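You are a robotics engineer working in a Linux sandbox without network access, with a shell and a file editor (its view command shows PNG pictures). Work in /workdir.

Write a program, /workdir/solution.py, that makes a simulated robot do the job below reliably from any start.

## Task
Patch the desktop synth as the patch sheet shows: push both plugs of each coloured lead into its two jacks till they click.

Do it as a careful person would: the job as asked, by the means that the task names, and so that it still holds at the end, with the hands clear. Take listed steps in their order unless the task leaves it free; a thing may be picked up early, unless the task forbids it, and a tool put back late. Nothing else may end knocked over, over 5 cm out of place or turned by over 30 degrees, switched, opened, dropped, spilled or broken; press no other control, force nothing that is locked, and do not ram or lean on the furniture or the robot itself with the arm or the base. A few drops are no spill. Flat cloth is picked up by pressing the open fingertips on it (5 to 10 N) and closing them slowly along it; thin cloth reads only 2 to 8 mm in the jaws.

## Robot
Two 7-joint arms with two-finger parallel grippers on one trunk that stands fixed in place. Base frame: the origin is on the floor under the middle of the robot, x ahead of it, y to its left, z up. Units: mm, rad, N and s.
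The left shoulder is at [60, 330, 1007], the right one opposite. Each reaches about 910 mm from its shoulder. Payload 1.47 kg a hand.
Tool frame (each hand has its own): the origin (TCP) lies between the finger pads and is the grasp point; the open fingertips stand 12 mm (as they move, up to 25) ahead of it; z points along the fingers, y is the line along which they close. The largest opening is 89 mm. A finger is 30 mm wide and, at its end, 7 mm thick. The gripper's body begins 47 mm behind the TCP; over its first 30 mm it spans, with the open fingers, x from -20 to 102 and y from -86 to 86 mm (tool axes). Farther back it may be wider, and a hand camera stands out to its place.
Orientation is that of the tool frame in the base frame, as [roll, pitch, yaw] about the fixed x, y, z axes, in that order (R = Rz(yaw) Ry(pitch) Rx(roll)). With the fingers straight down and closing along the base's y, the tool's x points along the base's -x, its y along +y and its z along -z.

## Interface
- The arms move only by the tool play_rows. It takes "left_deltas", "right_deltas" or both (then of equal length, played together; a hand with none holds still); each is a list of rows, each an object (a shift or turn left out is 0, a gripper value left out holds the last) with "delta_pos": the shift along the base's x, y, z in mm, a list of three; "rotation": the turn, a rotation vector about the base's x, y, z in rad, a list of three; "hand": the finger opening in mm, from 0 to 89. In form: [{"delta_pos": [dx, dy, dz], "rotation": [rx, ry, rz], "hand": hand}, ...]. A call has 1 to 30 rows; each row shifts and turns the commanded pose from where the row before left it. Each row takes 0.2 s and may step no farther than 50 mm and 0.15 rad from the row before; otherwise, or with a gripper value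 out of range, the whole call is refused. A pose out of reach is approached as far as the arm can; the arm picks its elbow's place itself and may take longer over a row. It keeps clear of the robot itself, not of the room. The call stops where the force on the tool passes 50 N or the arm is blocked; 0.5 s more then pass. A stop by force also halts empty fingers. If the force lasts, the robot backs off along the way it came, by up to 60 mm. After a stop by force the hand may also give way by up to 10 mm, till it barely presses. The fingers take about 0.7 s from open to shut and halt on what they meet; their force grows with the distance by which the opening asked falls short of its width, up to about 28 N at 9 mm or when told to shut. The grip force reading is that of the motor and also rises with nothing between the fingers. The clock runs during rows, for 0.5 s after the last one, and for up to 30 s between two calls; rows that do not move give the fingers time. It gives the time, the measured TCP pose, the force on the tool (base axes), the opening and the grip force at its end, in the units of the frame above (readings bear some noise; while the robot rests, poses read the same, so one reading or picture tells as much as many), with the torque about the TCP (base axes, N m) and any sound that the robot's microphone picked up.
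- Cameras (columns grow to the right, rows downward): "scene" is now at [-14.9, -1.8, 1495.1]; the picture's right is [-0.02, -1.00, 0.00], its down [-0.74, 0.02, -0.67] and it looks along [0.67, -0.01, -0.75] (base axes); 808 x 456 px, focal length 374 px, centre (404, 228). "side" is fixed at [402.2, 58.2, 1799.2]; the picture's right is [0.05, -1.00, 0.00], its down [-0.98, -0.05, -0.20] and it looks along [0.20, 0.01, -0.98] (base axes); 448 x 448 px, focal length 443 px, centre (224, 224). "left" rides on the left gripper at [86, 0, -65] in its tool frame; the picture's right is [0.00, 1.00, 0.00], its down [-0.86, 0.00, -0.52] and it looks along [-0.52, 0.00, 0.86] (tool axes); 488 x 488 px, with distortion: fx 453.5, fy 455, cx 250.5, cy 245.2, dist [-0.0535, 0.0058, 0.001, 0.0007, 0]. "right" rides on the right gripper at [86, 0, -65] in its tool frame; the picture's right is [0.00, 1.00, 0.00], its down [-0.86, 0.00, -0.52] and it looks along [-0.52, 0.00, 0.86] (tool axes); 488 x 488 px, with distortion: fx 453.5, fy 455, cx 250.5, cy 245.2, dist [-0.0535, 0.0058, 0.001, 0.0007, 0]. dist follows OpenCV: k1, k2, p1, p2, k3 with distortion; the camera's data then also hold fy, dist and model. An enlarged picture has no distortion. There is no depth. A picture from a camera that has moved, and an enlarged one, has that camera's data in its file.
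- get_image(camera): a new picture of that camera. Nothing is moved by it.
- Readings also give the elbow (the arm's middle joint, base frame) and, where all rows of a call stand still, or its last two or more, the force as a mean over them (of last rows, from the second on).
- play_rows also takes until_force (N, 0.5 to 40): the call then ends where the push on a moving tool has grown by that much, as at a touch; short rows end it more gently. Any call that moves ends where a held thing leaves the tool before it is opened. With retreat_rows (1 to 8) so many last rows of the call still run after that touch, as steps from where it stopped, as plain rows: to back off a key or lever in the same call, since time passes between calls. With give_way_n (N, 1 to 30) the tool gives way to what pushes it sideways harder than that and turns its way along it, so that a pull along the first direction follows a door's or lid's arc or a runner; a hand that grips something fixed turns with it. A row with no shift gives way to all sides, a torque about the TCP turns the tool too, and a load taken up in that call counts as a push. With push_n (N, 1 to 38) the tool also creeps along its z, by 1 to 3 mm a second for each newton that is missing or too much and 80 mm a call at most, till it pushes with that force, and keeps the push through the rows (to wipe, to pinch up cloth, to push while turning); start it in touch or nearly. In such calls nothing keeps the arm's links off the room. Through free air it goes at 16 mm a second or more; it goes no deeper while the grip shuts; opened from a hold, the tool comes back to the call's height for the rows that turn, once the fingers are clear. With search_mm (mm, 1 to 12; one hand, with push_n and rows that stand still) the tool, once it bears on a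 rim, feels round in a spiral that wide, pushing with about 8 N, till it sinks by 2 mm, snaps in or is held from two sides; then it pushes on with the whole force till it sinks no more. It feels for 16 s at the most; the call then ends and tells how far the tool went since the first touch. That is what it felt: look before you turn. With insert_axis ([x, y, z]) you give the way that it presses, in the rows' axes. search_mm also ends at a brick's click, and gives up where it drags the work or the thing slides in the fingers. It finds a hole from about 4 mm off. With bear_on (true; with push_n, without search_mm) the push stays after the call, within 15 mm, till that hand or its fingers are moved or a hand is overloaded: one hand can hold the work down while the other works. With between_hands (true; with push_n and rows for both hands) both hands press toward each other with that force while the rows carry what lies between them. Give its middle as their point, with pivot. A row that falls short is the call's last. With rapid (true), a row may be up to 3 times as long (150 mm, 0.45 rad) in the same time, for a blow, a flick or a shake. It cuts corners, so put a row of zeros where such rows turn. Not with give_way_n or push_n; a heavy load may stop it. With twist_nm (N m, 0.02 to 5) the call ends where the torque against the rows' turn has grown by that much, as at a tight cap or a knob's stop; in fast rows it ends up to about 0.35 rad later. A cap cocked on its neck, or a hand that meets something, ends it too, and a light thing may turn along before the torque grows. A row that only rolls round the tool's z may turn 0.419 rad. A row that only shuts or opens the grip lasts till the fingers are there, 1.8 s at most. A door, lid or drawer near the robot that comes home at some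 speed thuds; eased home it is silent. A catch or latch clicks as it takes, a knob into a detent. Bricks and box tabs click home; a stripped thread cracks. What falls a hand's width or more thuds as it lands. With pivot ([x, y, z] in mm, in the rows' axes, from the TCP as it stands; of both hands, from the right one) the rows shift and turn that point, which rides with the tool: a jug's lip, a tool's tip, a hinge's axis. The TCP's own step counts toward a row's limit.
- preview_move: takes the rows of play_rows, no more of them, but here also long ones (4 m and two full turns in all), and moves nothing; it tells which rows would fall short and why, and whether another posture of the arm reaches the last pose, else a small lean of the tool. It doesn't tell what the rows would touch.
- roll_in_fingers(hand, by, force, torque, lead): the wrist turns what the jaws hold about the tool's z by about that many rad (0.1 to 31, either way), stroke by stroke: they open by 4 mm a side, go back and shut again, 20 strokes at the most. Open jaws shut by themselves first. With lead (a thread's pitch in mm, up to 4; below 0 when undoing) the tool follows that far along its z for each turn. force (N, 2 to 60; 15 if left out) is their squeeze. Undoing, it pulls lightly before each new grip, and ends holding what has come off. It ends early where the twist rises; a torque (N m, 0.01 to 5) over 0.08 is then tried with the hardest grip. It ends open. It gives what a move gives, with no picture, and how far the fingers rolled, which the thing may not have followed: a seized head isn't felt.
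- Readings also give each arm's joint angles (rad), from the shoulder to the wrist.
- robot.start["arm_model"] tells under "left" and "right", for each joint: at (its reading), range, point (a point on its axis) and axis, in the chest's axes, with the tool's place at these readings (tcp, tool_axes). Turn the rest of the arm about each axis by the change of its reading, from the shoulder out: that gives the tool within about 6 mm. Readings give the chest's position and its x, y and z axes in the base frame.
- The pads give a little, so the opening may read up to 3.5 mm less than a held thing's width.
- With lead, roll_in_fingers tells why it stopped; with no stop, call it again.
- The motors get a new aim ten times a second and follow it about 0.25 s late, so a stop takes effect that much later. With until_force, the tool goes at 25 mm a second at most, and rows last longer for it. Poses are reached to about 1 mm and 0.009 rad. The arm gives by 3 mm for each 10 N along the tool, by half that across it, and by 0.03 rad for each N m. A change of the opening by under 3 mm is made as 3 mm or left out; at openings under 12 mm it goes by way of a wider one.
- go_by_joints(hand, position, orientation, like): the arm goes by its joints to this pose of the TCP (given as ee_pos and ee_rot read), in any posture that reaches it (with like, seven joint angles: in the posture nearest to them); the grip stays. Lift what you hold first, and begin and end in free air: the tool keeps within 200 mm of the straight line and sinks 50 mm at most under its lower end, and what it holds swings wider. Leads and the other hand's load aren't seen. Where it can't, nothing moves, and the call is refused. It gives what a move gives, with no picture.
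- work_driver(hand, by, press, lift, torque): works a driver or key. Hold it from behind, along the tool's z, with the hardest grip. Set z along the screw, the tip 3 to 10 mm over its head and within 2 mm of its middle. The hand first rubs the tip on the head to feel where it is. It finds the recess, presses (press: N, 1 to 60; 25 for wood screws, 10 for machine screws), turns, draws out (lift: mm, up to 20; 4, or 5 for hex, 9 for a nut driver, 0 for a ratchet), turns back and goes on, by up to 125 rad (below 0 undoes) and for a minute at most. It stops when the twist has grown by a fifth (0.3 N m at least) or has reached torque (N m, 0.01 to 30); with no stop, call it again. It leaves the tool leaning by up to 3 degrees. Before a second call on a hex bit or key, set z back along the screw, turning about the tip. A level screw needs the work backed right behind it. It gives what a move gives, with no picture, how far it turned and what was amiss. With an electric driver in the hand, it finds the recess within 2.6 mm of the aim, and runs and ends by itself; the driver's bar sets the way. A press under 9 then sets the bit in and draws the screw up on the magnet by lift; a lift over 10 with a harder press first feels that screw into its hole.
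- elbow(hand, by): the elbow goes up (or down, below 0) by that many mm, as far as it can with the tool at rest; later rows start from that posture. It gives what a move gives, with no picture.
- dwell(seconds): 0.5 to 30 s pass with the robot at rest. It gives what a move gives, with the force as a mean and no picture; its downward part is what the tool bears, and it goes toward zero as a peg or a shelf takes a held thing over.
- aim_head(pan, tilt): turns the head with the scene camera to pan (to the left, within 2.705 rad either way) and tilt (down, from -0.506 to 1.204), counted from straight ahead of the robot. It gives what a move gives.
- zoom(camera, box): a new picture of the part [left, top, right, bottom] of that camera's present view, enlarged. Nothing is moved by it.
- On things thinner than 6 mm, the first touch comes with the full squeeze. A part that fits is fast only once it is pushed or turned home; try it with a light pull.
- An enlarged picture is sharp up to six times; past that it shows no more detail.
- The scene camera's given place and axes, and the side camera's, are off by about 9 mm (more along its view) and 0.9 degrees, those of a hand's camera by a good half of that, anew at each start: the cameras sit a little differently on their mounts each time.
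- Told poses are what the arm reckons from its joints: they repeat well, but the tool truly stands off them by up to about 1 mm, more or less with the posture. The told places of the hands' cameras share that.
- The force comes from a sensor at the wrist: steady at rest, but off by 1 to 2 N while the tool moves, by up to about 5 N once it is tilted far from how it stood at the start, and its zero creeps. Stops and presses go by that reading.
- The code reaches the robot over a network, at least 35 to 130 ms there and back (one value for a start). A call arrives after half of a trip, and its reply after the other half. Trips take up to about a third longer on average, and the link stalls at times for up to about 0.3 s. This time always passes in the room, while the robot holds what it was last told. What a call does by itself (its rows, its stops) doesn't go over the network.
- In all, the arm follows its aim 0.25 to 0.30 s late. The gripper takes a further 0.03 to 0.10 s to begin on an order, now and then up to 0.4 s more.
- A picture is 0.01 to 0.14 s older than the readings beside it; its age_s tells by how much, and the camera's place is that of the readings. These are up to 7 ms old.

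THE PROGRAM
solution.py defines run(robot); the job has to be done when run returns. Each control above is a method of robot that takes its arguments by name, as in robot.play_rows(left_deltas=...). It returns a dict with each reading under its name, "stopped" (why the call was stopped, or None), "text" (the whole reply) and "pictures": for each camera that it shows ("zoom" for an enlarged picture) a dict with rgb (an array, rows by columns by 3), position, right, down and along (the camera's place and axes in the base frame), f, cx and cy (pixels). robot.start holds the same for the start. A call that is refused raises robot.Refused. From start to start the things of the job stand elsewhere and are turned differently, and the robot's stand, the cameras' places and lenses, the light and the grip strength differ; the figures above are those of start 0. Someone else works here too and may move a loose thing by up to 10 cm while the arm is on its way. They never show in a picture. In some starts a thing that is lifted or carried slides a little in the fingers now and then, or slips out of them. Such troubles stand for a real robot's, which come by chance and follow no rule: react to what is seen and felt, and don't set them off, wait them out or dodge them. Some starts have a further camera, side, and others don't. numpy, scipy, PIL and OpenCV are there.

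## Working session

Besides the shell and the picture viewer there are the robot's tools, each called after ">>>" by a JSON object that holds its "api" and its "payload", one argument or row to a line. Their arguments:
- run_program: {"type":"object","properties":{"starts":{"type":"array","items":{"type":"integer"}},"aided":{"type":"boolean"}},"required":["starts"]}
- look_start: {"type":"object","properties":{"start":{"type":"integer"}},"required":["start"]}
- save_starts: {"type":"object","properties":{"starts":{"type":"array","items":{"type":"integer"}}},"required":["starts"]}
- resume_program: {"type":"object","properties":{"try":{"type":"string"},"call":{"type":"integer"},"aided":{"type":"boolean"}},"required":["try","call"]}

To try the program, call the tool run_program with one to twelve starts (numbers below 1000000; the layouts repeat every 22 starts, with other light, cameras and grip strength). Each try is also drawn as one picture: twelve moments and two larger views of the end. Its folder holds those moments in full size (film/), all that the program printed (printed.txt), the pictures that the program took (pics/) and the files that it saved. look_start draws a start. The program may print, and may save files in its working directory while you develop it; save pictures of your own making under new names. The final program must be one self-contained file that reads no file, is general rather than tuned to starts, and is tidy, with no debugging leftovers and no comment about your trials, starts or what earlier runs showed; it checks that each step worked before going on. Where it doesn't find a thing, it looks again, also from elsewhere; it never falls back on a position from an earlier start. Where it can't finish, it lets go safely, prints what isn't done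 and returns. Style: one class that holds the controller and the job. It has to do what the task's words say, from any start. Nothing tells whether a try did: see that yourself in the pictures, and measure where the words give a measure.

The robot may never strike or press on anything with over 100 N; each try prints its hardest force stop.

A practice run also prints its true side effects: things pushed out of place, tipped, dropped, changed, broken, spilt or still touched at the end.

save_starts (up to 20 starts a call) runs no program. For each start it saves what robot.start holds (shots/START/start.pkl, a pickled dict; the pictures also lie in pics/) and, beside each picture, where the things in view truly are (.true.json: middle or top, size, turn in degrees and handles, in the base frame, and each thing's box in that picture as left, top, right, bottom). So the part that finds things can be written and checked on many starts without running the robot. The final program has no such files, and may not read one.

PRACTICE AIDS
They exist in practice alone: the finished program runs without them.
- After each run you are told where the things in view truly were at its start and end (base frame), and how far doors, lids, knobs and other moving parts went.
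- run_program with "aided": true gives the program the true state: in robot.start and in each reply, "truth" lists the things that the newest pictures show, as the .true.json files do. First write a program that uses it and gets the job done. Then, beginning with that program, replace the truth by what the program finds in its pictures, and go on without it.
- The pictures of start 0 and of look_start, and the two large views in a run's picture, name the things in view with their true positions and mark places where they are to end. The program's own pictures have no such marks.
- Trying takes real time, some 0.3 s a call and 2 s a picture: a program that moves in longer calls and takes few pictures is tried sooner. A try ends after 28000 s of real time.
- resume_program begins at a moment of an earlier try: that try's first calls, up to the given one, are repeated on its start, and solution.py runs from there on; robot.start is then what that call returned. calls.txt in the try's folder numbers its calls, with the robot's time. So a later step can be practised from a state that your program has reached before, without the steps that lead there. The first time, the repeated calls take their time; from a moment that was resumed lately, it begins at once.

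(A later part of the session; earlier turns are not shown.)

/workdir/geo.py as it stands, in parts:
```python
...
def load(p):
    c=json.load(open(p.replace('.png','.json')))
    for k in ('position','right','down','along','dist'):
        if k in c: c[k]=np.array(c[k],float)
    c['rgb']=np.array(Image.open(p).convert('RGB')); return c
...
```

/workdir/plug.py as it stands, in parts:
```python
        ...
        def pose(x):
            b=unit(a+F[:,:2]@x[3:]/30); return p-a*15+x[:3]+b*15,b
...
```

View /workdir/v/a.png

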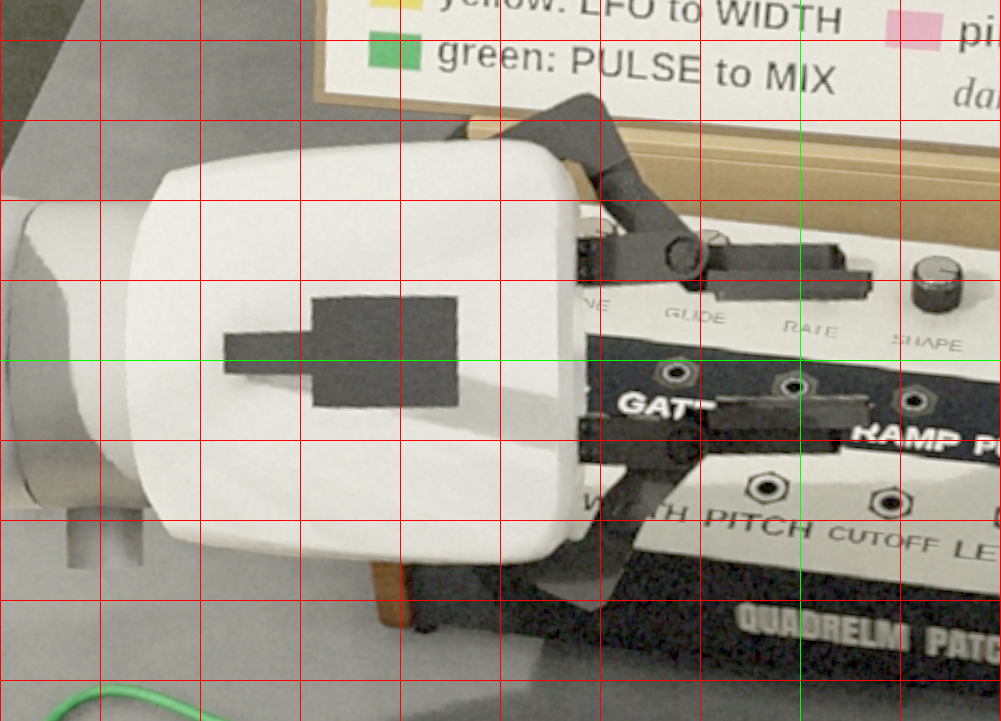

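View /workdir/v/b.png

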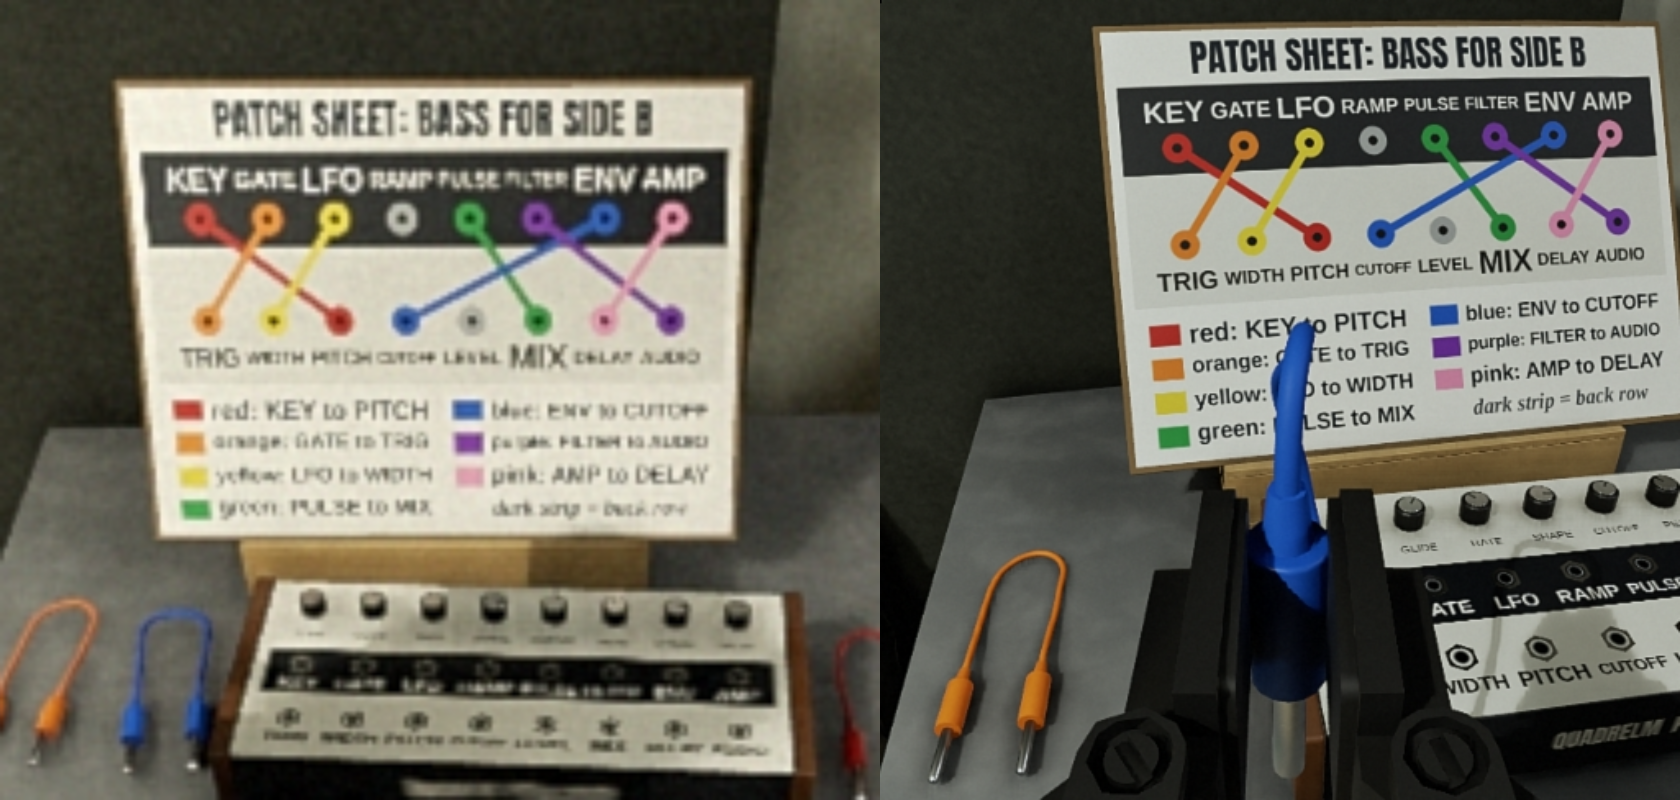

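```bash
mkdir -p /workdir/src && cd /workdir/src && cat > a_head.py <<'EOF'
"""Patches the desktop synth as its patch sheet shows."""
from collections import namedtuple

import cv2
import numpy as np
from scipy.optimize import least_squares
from scipy.spatial.transform import Rotation

UP = np.array([0.0, 0.0, 1.0])
HANDS = ("left", "right")

# Hue range (degrees) and range of saturation of each lead.
COLOURS = {
    "red": (-9, 10, 0.66, 1.01), "orange": (14, 40, 0.66, 1.01), "yellow": (42, 68, 0.48, 1.01),
    "green": (100, 160, 0.33, 1.01), "blue": (198, 238, 0.45, 1.01), "purple": (250, 294, 0.38, 1.01),
    "pink": (-54, -3, 0.22, 0.66),
}

# The synth in its own axes (mm): right, away and up from the middle of its front row.
PITCH, ROW_GAP, SYNTH_HEIGHT = 42.0, 50.0, 58.0
JACKS = np.array([[(k % 8 - 3.5) * PITCH, k // 8 * ROW_GAP, 0.0] for k in range(16)])

# A plug (mm). Its place is its shoulder, where the pin leaves the barrel; its axis points along the pin.
RADIUS, BARREL, CONE, PIN = 7.0, 30.0, 10.0, 30.0
Plug = namedtuple("Plug", "shoulder axis")


def unit(v):
    v = np.asarray(v, float)
    return v / np.linalg.norm(v, axis=-1, keepdims=True)


def frame(z, x):
    """The rotation with this z axis and its x axis as near to x as can be."""
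    z = unit(z)
    x = unit(x - z * np.dot(x, z))
    return np.column_stack([x, np.cross(z, x), z])


def turn(vector):
    return cv2.Rodrigues(np.asarray(vector, float))[0]


def turn_between(start, end):
    return Rotation.from_matrix(end @ start.T).as_rotvec()


def heading(angle):
    return np.array([np.cos(angle), np.sin(angle), 0.0])


def synth_axes(yaw):
    return np.column_stack([heading(yaw - np.pi / 2), heading(yaw), UP])


def project(view, points):
    """Pixels and depths of points in a picture."""
    local = (np.asarray(points, float) - view["eye"]) @ view["axes"]
    depth = np.maximum(local[..., 2], 1e-3)
    x, y = local[..., 0] / depth, local[..., 1] / depth
    k1, k2, p1, p2, k3 = view["dist"]
    r2 = np.minimum(x * x + y * y, 2.0)
    gain = 1 + r2 * (k1 + r2 * (k2 + r2 * k3))
    x, y = x * gain + 2 * p1 * x * y + p2 * (r2 + 2 * x * x), y * gain + p1 * (r2 + 2 * y * y) + 2 * p2 * x * y
    return np.stack([view["cx"] + view["f"] * x, view["cy"] + view["fy"] * y], -1), depth


def sample(image, pixels, outside=0.0):
    """The values of a one-channel image at an array of pixels."""
    flat = np.clip(pixels, -1e4, 1e4).astype(np.float32).reshape(-1, 2)
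    padded = np.resize(flat, (-(-len(flat) // 512), 512, 2))
    values = cv2.remap(image, padded, None, cv2.INTER_LINEAR, borderValue=outside)
    return values.ravel()[:len(flat)].reshape(pixels.shape[:-1])


def plane_grid(origin, axes, across, along, step):
    a, b = np.meshgrid(np.arange(across[0], across[1] + step / 2, step), np.arange(along[0], along[1] + step / 2, step))
    return origin + a[..., None] * axes[:, 0] + b[..., None] * axes[:, 1]


class Setback(Exception):
    """A step did not work out and has to be tried anew."""


class Patcher:
EOF
cat > b_see.py <<'EOF'
    # ---- pictures ----

    @staticmethod
    def develop(picture):
        """A picture's camera data with its grey, hue, saturation and value, free of colour cast."""
        rgb = cv2.GaussianBlur(np.asarray(picture["rgb"], np.float32), (0, 0), 0.7) + 1
        top = rgb.max(2)
        neutral = rgb[(rgb.min(2) > 0.72 * top) & (top > 30) & (top < 235)]
        if len(neutral) > 500:
            rgb /= np.median(neutral / neutral.mean(1, keepdims=True), 0)
        hue, saturation, value = cv2.split(cv2.cvtColor(rgb, cv2.COLOR_RGB2HSV))
        axes = np.column_stack([picture["right"], picture["down"], picture["along"]])
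        return {"grey": rgb.mean(2), "hue": (hue + 60) % 360 - 60, "saturation": saturation, "value": value,
                "rgb": picture["rgb"],  #dbg
                "eye": np.array(picture["position"], float), "axes": axes, "f": picture["f"],
                "fy": picture.get("fy", picture["f"]), "cx": picture["cx"], "cy": picture["cy"],
                "dist": picture.get("dist", np.zeros(5))}

    @staticmethod
    def remounted(view, mount):
        """The view with its camera shifted and turned on its mount."""
        return dict(view, eye=view["eye"] + view["axes"] @ mount[:3], axes=view["axes"] @ turn(mount[3:]))

    @staticmethod
    def mask(view, colour):
        if colour not in view:
            low, high, least, most = COLOURS[colour]
            hue, saturation = view["hue"], view["saturation"]
            found = (hue > low) & (hue < high) & (saturation > least) & (saturation < most)
            found &= saturation * view["value"] > 7
            view[colour] = cv2.morphologyEx(found.astype(np.float32), cv2.MORPH_CLOSE, np.ones((3, 3)))
        return view[colour]

    # ---- finding the synth ----

    @staticmethod
    def panel_pattern(step):
        """How the synth's top looks from above: light panel, dark strip, knobs, jacks and rim."""
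        u, v, _ = np.moveaxis(plane_grid(np.zeros(3), np.eye(3), (-192, 192), (-48, 132), step), -1, 0)
        column = (u % PITCH) - PITCH / 2
        light = (abs(u) < 180) & (v > -35) & ~((abs(u) < 171) & (v > 23) & (v < 64.5))
        light &= (abs(u) > 168) | ((np.hypot(column, v - 108) > 10) & (np.hypot(column, v) > 6))
        return cv2.GaussianBlur(light.astype(np.float32), (0, 0), 0.8)

    def match_panel(self, view, centre, span, heights, yaws, step):
        """The best fit (score, [x, y, z, yaw]) of the panel's pattern within span of centre."""
        pattern = self.panel_pattern(step)
        shade = cv2.GaussianBlur(np.sqrt(view["grey"]), (0, 0), 0.3 * step * view["f"] / project(view, centre)[1])
        best = (-1.0, None)
        for height in heights:
            sight = centre - view["eye"]
            middle = view["eye"] + sight * (height - view["eye"][2]) / sight[2]
            for yaw in yaws:
                grid = plane_grid(middle, synth_axes(yaw), (-192 - span, 192 + span), (-48 - span, 132 + span), step)
                flat = sample(shade, project(view, grid)[0], float(shade.mean()))
                _, score, _, (column, row) = cv2.minMaxLoc(cv2.matchTemplate(flat, pattern, cv2.TM_CCOEFF_NORMED))
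                if score > best[0]:
                    best = (score, np.append(grid[row, column] + synth_axes(yaw) @ [192, 48, 0], yaw))
        return best

    def find_panel(self, view):
        """The synth's pose anywhere in a wide view, at desk height and facing the robot."""
        along = view["axes"][:, 2]
        centre = view["eye"] + along * (800 - view["eye"][2]) / along[2]
        yaws = np.arctan2(along[1], along[0]) + np.radians(np.arange(-40, 41, 4))
        return self.match_panel(view, centre, 360, (740, 790, 840), yaws, 4.0)

    def refine_panel(self, view, pose, rise):
        yaws = pose[3] + np.radians(np.arange(-3, 3.1, 0.75))
        return self.match_panel(view, pose[:3], 45, pose[2] + rise * np.linspace(-1, 1, 9), yaws, 1.5)

    @staticmethod
    def ring_pattern(row, step):
        radius, shades = ((9, [0, 0.7, 1, 0.3, 1]), (6, [0, 0.7, 0.05, 0.1, 0.05]))[row]
        half = int(radius / step)
        fine = np.arange(-half * 4 - 1.5, half * 4 + 2) * step / 4
        ring = np.float32(shades)[np.digitize(np.hypot(*np.meshgrid(fine, fine)), [3.8, 4.4, 5.6, 7.7])]
        return cv2.GaussianBlur(cv2.resize(ring, (2 * half + 1,) * 2, interpolation=cv2.INTER_AREA), (0, 0), 1.0)

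    def find_jacks(self, view, pose, span=16.0, step=0.4):
        """The numbers of the empty jacks in view and their places in the panel's plane."""
        axes = synth_axes(pose[3])
        grid = plane_grid(pose[:3], axes, (-190, 190), (-40, 90), step)
        flat = sample(view["grey"], project(view, grid)[0])
        flat += np.random.default_rng(0).normal(0, 1, flat.shape).astype(np.float32)
        scores = []
        for row in (0, 1):
            ring = self.ring_pattern(row, step)
            scores.append(np.pad(cv2.matchTemplate(flat, ring, cv2.TM_CCOEFF_NORMED), len(ring) // 2))
        cells = np.rint((JACKS[:, 1::-1] + [40, 190]) / step).astype(int)
        reach = int(span / step)
        votes = [np.clip(cv2.dilate(score, np.ones((9, 9))) - 0.4, 0, 1) for score in scores]
        total = cv2.blur(sum(votes[k // 8][r - reach:r + reach + 1, c - reach:c + reach + 1]
                             for k, (r, c) in enumerate(cells)), (5, 5))
        cells += np.array(np.unravel_index(total.argmax(), total.shape)) - reach
        numbers, places = [], []
        for k, (r, c) in enumerate(cells):
            near = scores[k // 8][r - 9:r + 10, c - 9:c + 10]
            i, j = np.unravel_index(near.argmax(), near.shape)
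            if near[i, j] > 0.63 and 0 < i < 18 and 0 < j < 18:
                peak = [0.5 * (a - b) / (a - 2 * m + b - 1e-9) for a, m, b in (near[i, j - 1:j + 2], near[i - 1:i + 2, j])]
                numbers.append(k)
                places.append(grid[r + i - 9, c + j - 9] + axes[:, :2] @ peak * step)
        return numbers, np.reshape(places, (-1, 3))

    def adjust(self, sightings, pose, mount):
        """The synth's pose and the camera's mount that fit the jacks' pixels in several views best."""
        def misfit(x):
            jacks = x[:3] + JACKS @ synth_axes(x[3]).T
            errors = [project(self.remounted(view, x[4:]), jacks[numbers])[0] - pixels
                      for view, numbers, pixels in sightings]
            return np.concatenate([np.concatenate(errors).ravel(), x[4:7] / 6, x[7:] / 0.012])

        scale = [1, 1, 1, 0.003, 1, 1, 1, 0.003, 0.003, 0.003]
        fit = least_squares(misfit, np.append(pose, mount), x_scale=scale, loss="soft_l1")
        return fit.x[:4], fit.x[4:], np.median(abs(fit.fun))

    # ---- reading the sheet ----

    def read_sheet(self, view, pose):
        """For each colour its front and its back jack, or None if the drawing is not clear."""
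        right, away, _ = synth_axes(pose[3]).T
        grid = plane_grid(pose[:3] + 200 * away, np.column_stack([right, unit(UP + 0.2 * away)]), (-300, 300), (40, 380), 0.5)
        pixels = project(view, grid)[0]
        grey = cv2.GaussianBlur(sample(view["grey"], pixels), (0, 0), 1.5)
        hub = cv2.morphologyEx(grey, cv2.MORPH_BLACKHAT, cv2.getStructuringElement(cv2.MORPH_ELLIPSE, (21, 21)))
        u, v = np.meshgrid(np.arange(-20, 21) / 2, np.arange(-20, 21) / 2)
        radius = np.hypot(u, v)
        band, middle = np.float32((radius > 4) & (radius < 6.5)), np.float32(radius < 1.6)
        rings = {}
        for colour in COLOURS:
            value = sample(self.mask(view, colour) * view["value"], pixels)
            cover = cv2.filter2D(np.float32(value > 0), -1, band / band.sum())
            dip = 1 - cv2.filter2D(value, -1, middle / middle.sum()) / (cv2.filter2D(value, -1, band / band.sum()) + 1)
            score = np.where(cover > 0.8, cover * dip, 0) * (hub > 0)
            spots = []
            for _ in range(2):
                _, best, _, spot = cv2.minMaxLoc(score)
                cv2.circle(score, spot, 40, 0, -1)
                spots += [spot] * (best > 0.25)
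            if len(spots) == 2:
                rings[colour] = sorted(spots, key=lambda spot: spot[1])
        if len(rings) < len(COLOURS):
            return None
        rows = np.array(list(rings.values()), float).transpose(1, 0, 2)
        columns = []
        for row in rows:
            offsets = row[:, 0] - row[:, 0].min()
            steps = offsets / np.median(np.diff(np.sort(offsets)))
            order = np.argsort(steps)
            gaps = np.diff(steps[order])
            if abs(gaps - np.rint(gaps)).max() > 0.3 or gaps.min() < 0.5:
                return None
            column = np.zeros(len(row), int)
            column[order[1:]] = np.cumsum(np.rint(gaps))
            if column.max() == 6:
                pace = (row[order[-1]] - row[order[0]]) / 6
                spare = sample(hub, np.array([row[order[0]] - pace, row[order[-1]] + pace]))
                column += int(spare[0] > spare[1])
            columns.append(column)
        if np.max(columns) > 7:
            return None
        return {colour: (int(front), 8 + int(back)) for colour, front, back in zip(rings, *columns)}

EOF
cd /workdir; cat > t.py <<'EOF'
import pickle,time,sys
exec(open('src/a_head.py').read()+open('src/b_see.py').read())
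np.set_printoptions(precision=2,suppress=True,linewidth=170)
P=Patcher()
for i in range(22):
    st=pickle.load(open(f'shots/{i}/start.pkl','rb')); t=time.time()
    v=P.develop(st['pictures']['scene']); s,p=P.find_panel(v); t1=time.time(); s2,p2=P.refine_panel(v,p,40)
    sh=P.read_sheet(v,p2)
    print(i,round(s,2),p,round(s2,2),p2,round(t1-t,1),round(time.time()-t1,1),sh and list(sh.values()))
EOF
python3 t.py
```

```text
0 0.65 [672.97 -52.05 790.    -0.09] 0.65 [653.08 -56.61 810.    -0.06] 0.3 1.1 None
1 0.8 [687.71  15.28 790.    -0.03] 0.81 [667.6   16.61 810.    -0.02] 0.3 1.1 None
2 0.72 [683.53  32.66 790.     0.13] 0.75 [686.35  34.47 790.     0.11] 0.3 1.1 None
3 0.87 [658.08  18.01 790.     0.05] 0.87 [659.65  16.58 790.     0.05] 0.3 1.1 None
4 0.71 [654.79  22.35 790.    -0.02] 0.72 [654.84  23.85 790.    -0.03] 0.3 1.1 None
5 0.86 [666.86  21.19 790.     0.04] 0.88 [657.22  19.35 800.     0.06] 0.3 1.1 None
6 0.83 [696.07 -52.09 790.     0.04] 0.85 [675.81 -47.69 810.     0.04] 0.3 1.1 None
7 0.7 [ 651.07 -182.36  790.     -0.01] 0.71 [ 640.99 -139.51  800.     -0.02] 0.3 1.1 None
8 0.78 [649.29 -63.64 790.    -0.03] 0.8 [657.24 -64.33 780.    -0.06] 0.3 1.1 None
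9 0.81 [519.26 361.82 840.     0.84] 0.88 [543.   377.15 810.     0.83] 0.3 1.1 None
10 0.82 [ 652.46 -190.9   790.      0.08] 0.87 [ 663.27 -190.37  780.      0.05] 0.3 1.1 None
11 0.91 [658.4  -37.49 790.     0.  ] 0.91 [658.4  -37.49 790.     0.  ] 0.3 1.0 None
12 0.66 [637.23 -43.59 790.     0.11] 0.66 [638.56 -41.94 790.     0.11] 0.3 1.0 None
13 0.7 [670.13 -46.24 790.     0.01] 0.7 [660.4  -47.07 800.     0.02] 0.3 1.0 None
14 0.81 [663.9   24.66 790.    -0.05] 0.84 [676.56  22.04 780.    -0.01] 0.3 1.0 None
15 0.8 [ 679.56 -183.35  790.      0.06] 0.82 [ 690.91 -185.71  780.      0.05] 0.3 1.0 None
16 0.87 [653.8  -56.78 790.     0.01] 0.87 [644.29 -55.95 800.     0.01] 0.2 1.0 None
17 0.87 [643.28 -87.42 790.    -0.02] 0.91 [632.36 -89.19 800.    -0.01] 0.2 1.0 None
18 0.89 [678.45  22.44 790.     0.03] 0.9 [679.95  22.52 790.     0.05] 0.2 1.0 None
19 0.85 [673.26 -66.69 840.     0.05] 0.88 [695.65 -65.45 820.     0.02] 0.2 1.1 None
20 0.79 [ 651.37 -130.42  790.      0.03] 0.89 [ 630.82 -125.65  810.     -0.  ] 0.3 1.1 None
21 0.82 [676.47 -62.26 790.    -0.04] 0.82 [666.69 -60.02 800.    -0.04] 0.3 1.1 None
```

```bash
cd /workdir/src && cat > c_plug.py <<'EOF'
    # ---- finding plugs ----

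    def likeness(self, view, colour, centres, axes):
        """How well barrels with these middles and axes match the coloured shape in a view, up to 1."""
        pixel, depth = project(view, centres)
        sight = unit(centres - view["eye"])
        flat = project(view, centres + axes)[0] - pixel + 1e-6
        along = unit(flat)
        across = along[..., ::-1] * [1, -1]
        cosine = abs((sight * axes).sum(-1))[..., None]
        sine = np.sqrt(1 - np.minimum(cosine, 1) ** 2)
        # Probes: weight, length seen from the side, length seen end on, fixed length, sideways offset.
        probes = np.array([(1, 15 * t, 5 * t, -2 * t, w) for t in (-1, -0.5, 0, 0.5, 1) for w in (-5, 0, 5)]
                          + [(-1, 15 * t, 0, 0, w) for t in (-1, -0.5, 0, 0.5, 1) for w in (-9.5, 9.5)]
                          + [(-1, 15, 5, 2.5, w) for w in (-5, 5)] + [(-1, -15, -2.5, -3, w) for w in (-6.5, 6.5)]
                          + [(-2, 15, 7, gap, 0) for gap in (2.5, 7, 13)]
                          + [(2, -15, -7, -2.5, 0), (2, -24, -3, -2, 0), (1, -30, -3, -2, 0)])
        weight, side, end, fixed, offset = probes.T
        spots = (sine * side + cosine * end + fixed)[..., None] * along[..., None, :] + offset[:, None] * across[..., None, :]
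        scale = view["f"] / depth * np.sqrt(np.linalg.norm(centres - view["eye"], axis=-1) / depth)
        seen = sample(self.mask(view, colour), pixel[..., None, :] + spots * scale[..., None, None])
        return seen @ weight / weight[weight > 0].sum()

    def guess_plugs(self, views, colour, points, directions):
        """Rough (score, plug) pairs, best first, with barrels at some of the points."""
        thickness = np.full(len(points), RADIUS)
        for view in views:
            pixels, depth = project(view, points)
            inner = cv2.distanceTransform(self.mask(view, colour).astype(np.uint8), cv2.DIST_L2, 3)
            girth = sample(inner, pixels) * depth / view["f"]
            thickness = np.minimum(thickness, np.where(girth > 11, 0, girth))
        order = np.argsort(-thickness)[:np.count_nonzero(thickness > 3.2)]
        seeds = []
        while len(order) and len(seeds) < 60:
            seeds.append(points[order[0]])
            order = order[np.linalg.norm(points[order] - seeds[-1], axis=1) > 5.5]
        guesses = []
        for seed in seeds:
            centres = seed + np.array([-3.0, 0, 3])[:, None, None] * directions
            axes = np.broadcast_to(directions, centres.shape)
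            scores = np.mean([self.likeness(view, colour, centres, axes) for view in views], 0)
            best = np.unravel_index(scores.argmax(), scores.shape)
            guesses.append((scores[best], Plug(centres[best] + axes[best] * BARREL / 2, axes[best])))
        return self.distinct(guesses, 0.4)

    @staticmethod
    def distinct(guesses, least):
        kept = []
        for score, plug in sorted(guesses, key=lambda guess: -guess[0]):
            middle = plug.shoulder - plug.axis * BARREL / 2
            if score > least and all(np.linalg.norm(other.shoulder - other.axis * BARREL / 2 - middle) > 13
                                     for _, other in kept):
                kept.append((score, plug))
        return kept

    @staticmethod
    def outline(eye, plug):
        """Points on the edge of a plug's coloured part as seen from eye, and the way outward at each."""
        shoulder, axis = plug
        height = (eye - shoulder) @ axis
        toward = eye - shoulder - axis * height
        distance = np.linalg.norm(toward) + 1e-6
        toward = toward / distance
        side = np.cross(axis, toward)
        points, normals = [], []
        flanks = [(s, RADIUS) for s in np.linspace(2 - BARREL, -2, 7)] + [(-BARREL - 4.5, 3.7), (-BARREL - 7.5, 3.3)]
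        for station, radius in flanks:
            lean = min(radius / distance, 1)
            for sign in (-1, 1):
                points.append((station, radius * lean, sign * radius * np.sqrt(1 - lean ** 2)))
                normals.append((0, 0, sign))
        for station, out, offsets in ((0, 1, (4.2, 5, 5.8)), (-BARREL, -1, (5.3, 6))):
            rim = -1 if (height - station) * out > 0 else 1
            for offset in offsets + tuple(-o for o in offsets):
                depth = np.sqrt(RADIUS ** 2 - offset ** 2)
                slant = abs(height - station) / distance * offset / depth
                points.append((station, rim * depth, offset))
                normals.append(unit([out * np.hypot(height - station, distance) / distance, 0, slant * 0.7]))
        basis = np.array([axis, toward, side])
        return shoulder + np.array(points) @ basis, np.array(normals) @ basis

    def edges(self, view, colour, plug, reach):
        """Where the colour ends near each point of the outline: pixels, outward ways and weights."""
        points, normals = self.outline(view["eye"], plug)
        pixels, depth = project(view, points)
        scale = view["f"] / depth.mean()
        out = unit(project(view, points + normals)[0] - pixels + 1e-9)
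        steps = np.linspace(-reach - 1, reach + 1, 33)
        widths = np.linspace(-0.4, 0.4, 3)
        spots = steps[:, None, None] * out[:, None, None] + widths[:, None] * (out[:, ::-1] * [1, -1])[:, None, None]
        spots = pixels[:, None, None] + spots * scale
        inside = sample(self.mask(view, colour), spots).mean(2)
        chroma = sample(view["saturation"] * view["value"], spots).mean(2)
        gain = np.cumsum(inside - 0.5, 1)
        rough = gain.argmax(1)
        weight = np.clip((gain.max(1) * 2 - gain[:, -1]) / 4 - 3, 0, 1) * (rough > 2) * (rough < 30)
        fall = np.maximum(-np.gradient(chroma, axis=1), 0) ** 2
        fall *= abs(steps - steps[rough, None]) < max(1.6 / scale, 0.5)
        found = (fall @ steps + 1e-3 * steps[rough]) / (fall.sum(1) + 1e-3)
        return pixels + out * found[:, None] * scale, out / scale, weight

    def fit_plug(self, views, colour, plug, prior=None):
        """The plug moved until its outline lies on the colour's edges in all views."""
        for reach in (3.5, 2.5, 1.5, 1.0):
            marks = [self.edges(view, colour, plug, reach) for view in views]
            middle, start = plug.shoulder - plug.axis * BARREL / 2, plug.axis
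            sideways = frame(start, np.array([0.31, 0.53, 0.79]))[:, :2]

            def moved(x):
                axis = unit(start + sideways @ x[3:] / BARREL)
                return Plug(middle + x[:3] + axis * BARREL / 2, axis)

            def misfit(x):
                errors = [x * 0.15] + ([prior(moved(x))] if prior else [])
                for view, (pixels, out, weight) in zip(views, marks):
                    off = ((project(view, self.outline(view["eye"], moved(x))[0])[0] - pixels) * out).sum(1) / (0.15 * reach)
                    errors.append(weight * off / (1 + off * off) ** 0.25)
                return np.concatenate(errors)

            x = np.zeros(5)
            for _ in range(3):
                error = misfit(x)
                slopes = np.array([misfit(x + d) - error for d in np.eye(5) * 1e-3]).T / 1e-3
                x -= 0.8 * np.linalg.lstsq(slopes, error, rcond=None)[0]
            plug = moved(x)
        middle = plug.shoulder - plug.axis * BARREL / 2
        return np.mean([self.likeness(view, colour, middle, plug.axis) for view in views]), plug

    def find_plugs(self, views, colour, centre, span, table):
        """The (score, plug) pairs of one colour round centre, in any attitude, best first."""
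        across, heights = np.arange(-span, span + 1, 3.0), np.arange(table + 7, table + 140, 3.0)
        points = np.stack(np.meshgrid(centre[0] + across, centre[1] + across, heights), -1).reshape(-1, 3)
        rise = np.linspace(-1, 1, 260)
        angle = np.arange(len(rise)) * np.pi * (3 - np.sqrt(5))
        directions = np.column_stack([np.cos(angle) * np.sqrt(1 - rise ** 2), np.sin(angle) * np.sqrt(1 - rise ** 2), rise])
        guesses = self.guess_plugs(views, colour, points, directions)[:5]
        return self.distinct([self.fit_plug(views, colour, plug) for _, plug in guesses], 0.55)

EOF
cd /workdir; cat > dev.py <<'EOF'
import pickle,time,sys,glob,json
from PIL import Image
import geo
exec(''.join(open('/workdir/src/'+f).read() for f in sorted(__import__('os').listdir('/workdir/src')) if f.endswith('.py')))
np.set_printoptions(precision=2,suppress=True,linewidth=170)
P=Patcher.__new__(Patcher)
def lv(f,mount=None):
    v=P.develop(geo.load(f)); return v if mount is None else P.remounted(v,mount)
def draw(v,plugs,g=0.6):
    im=np.ascontiguousarray((255*(np.asarray(v['rgb'])/255.)**g).astype(np.uint8))
    for pl in plugs:
        for q in project(v,P.outline(v['eye'],pl)[0])[0]: cv2.circle(im,tuple(np.rint(q).astype(int).tolist()),1,(255,255,255),-1)
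        cv2.circle(im,tuple(np.rint(project(v,pl.shoulder+30*pl.axis)[0]).astype(int).tolist()),2,(255,0,0),-1)
    return im
EOF
cat > t.py <<'EOF'
from dev import *
X=np.r_[-0.36,1.08,-4.34,np.radians([-0.33,0.37,0.16])]
out=[]
for fs,col,c in ((('010','012'),'blue',[720,270]),(('010','012'),'orange',[720,370]),(('010','014'),'blue',[720,270]),(('072','074'),'blue',[600,50]),(('072','010'),'green',[560,190])):
    vs=[lv(f'runs/009_start0/pics/{f}_left.png',X) for f in fs]; t=time.time()
    r=P.find_plugs(vs,col,np.array(c),90,730)
    print(col,round(time.time()-t,1))
    for s,pl in r: print('  ',round(s,2),pl.shoulder-5*pl.axis,pl.axis)
    out.append(np.vstack([draw(v,[p for _,p in r]) for v in vs]))
Image.fromarray(np.hstack(out[:4])).save('v/a.png')
EOF
python3 t.py
```

```text
blue 0.1
   1.0 [719.06 284.41 737.75] [-1.   -0.09 -0.02]
orange 0.2
   0.98 [731.36 388.68 737.67] [-1.    0.07  0.02]
   0.97 [728.39 345.02 737.3 ] [-1.    0.08  0.  ]
   0.6 [763.74 346.9  737.69] [0.98 0.18 0.  ]
blue 0.2
   1.0 [719.87 284.58 739.05] [-0.99 -0.09 -0.08]
   1.0 [723.13 240.93 737.99] [-0.99 -0.1  -0.04]
   0.67 [758.05 240.61 741.74] [ 0.88 -0.03  0.48]
blue 0.2
   1.0 [601.46  52.58 753.05] [-0.58  0.44 -0.69]
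green 0.3
   1.0 [535.71 196.4  737.76] [-0.36 -0.93 -0.07]
   1.0 [577.24 182.67 737.71] [-0.36 -0.93 -0.09]
   0.74 [534.94 222.64 724.23] [-0.43  0.44 -0.79]
   0.72 [556.33 218.29 750.2 ] [0.74 0.21 0.63]
```

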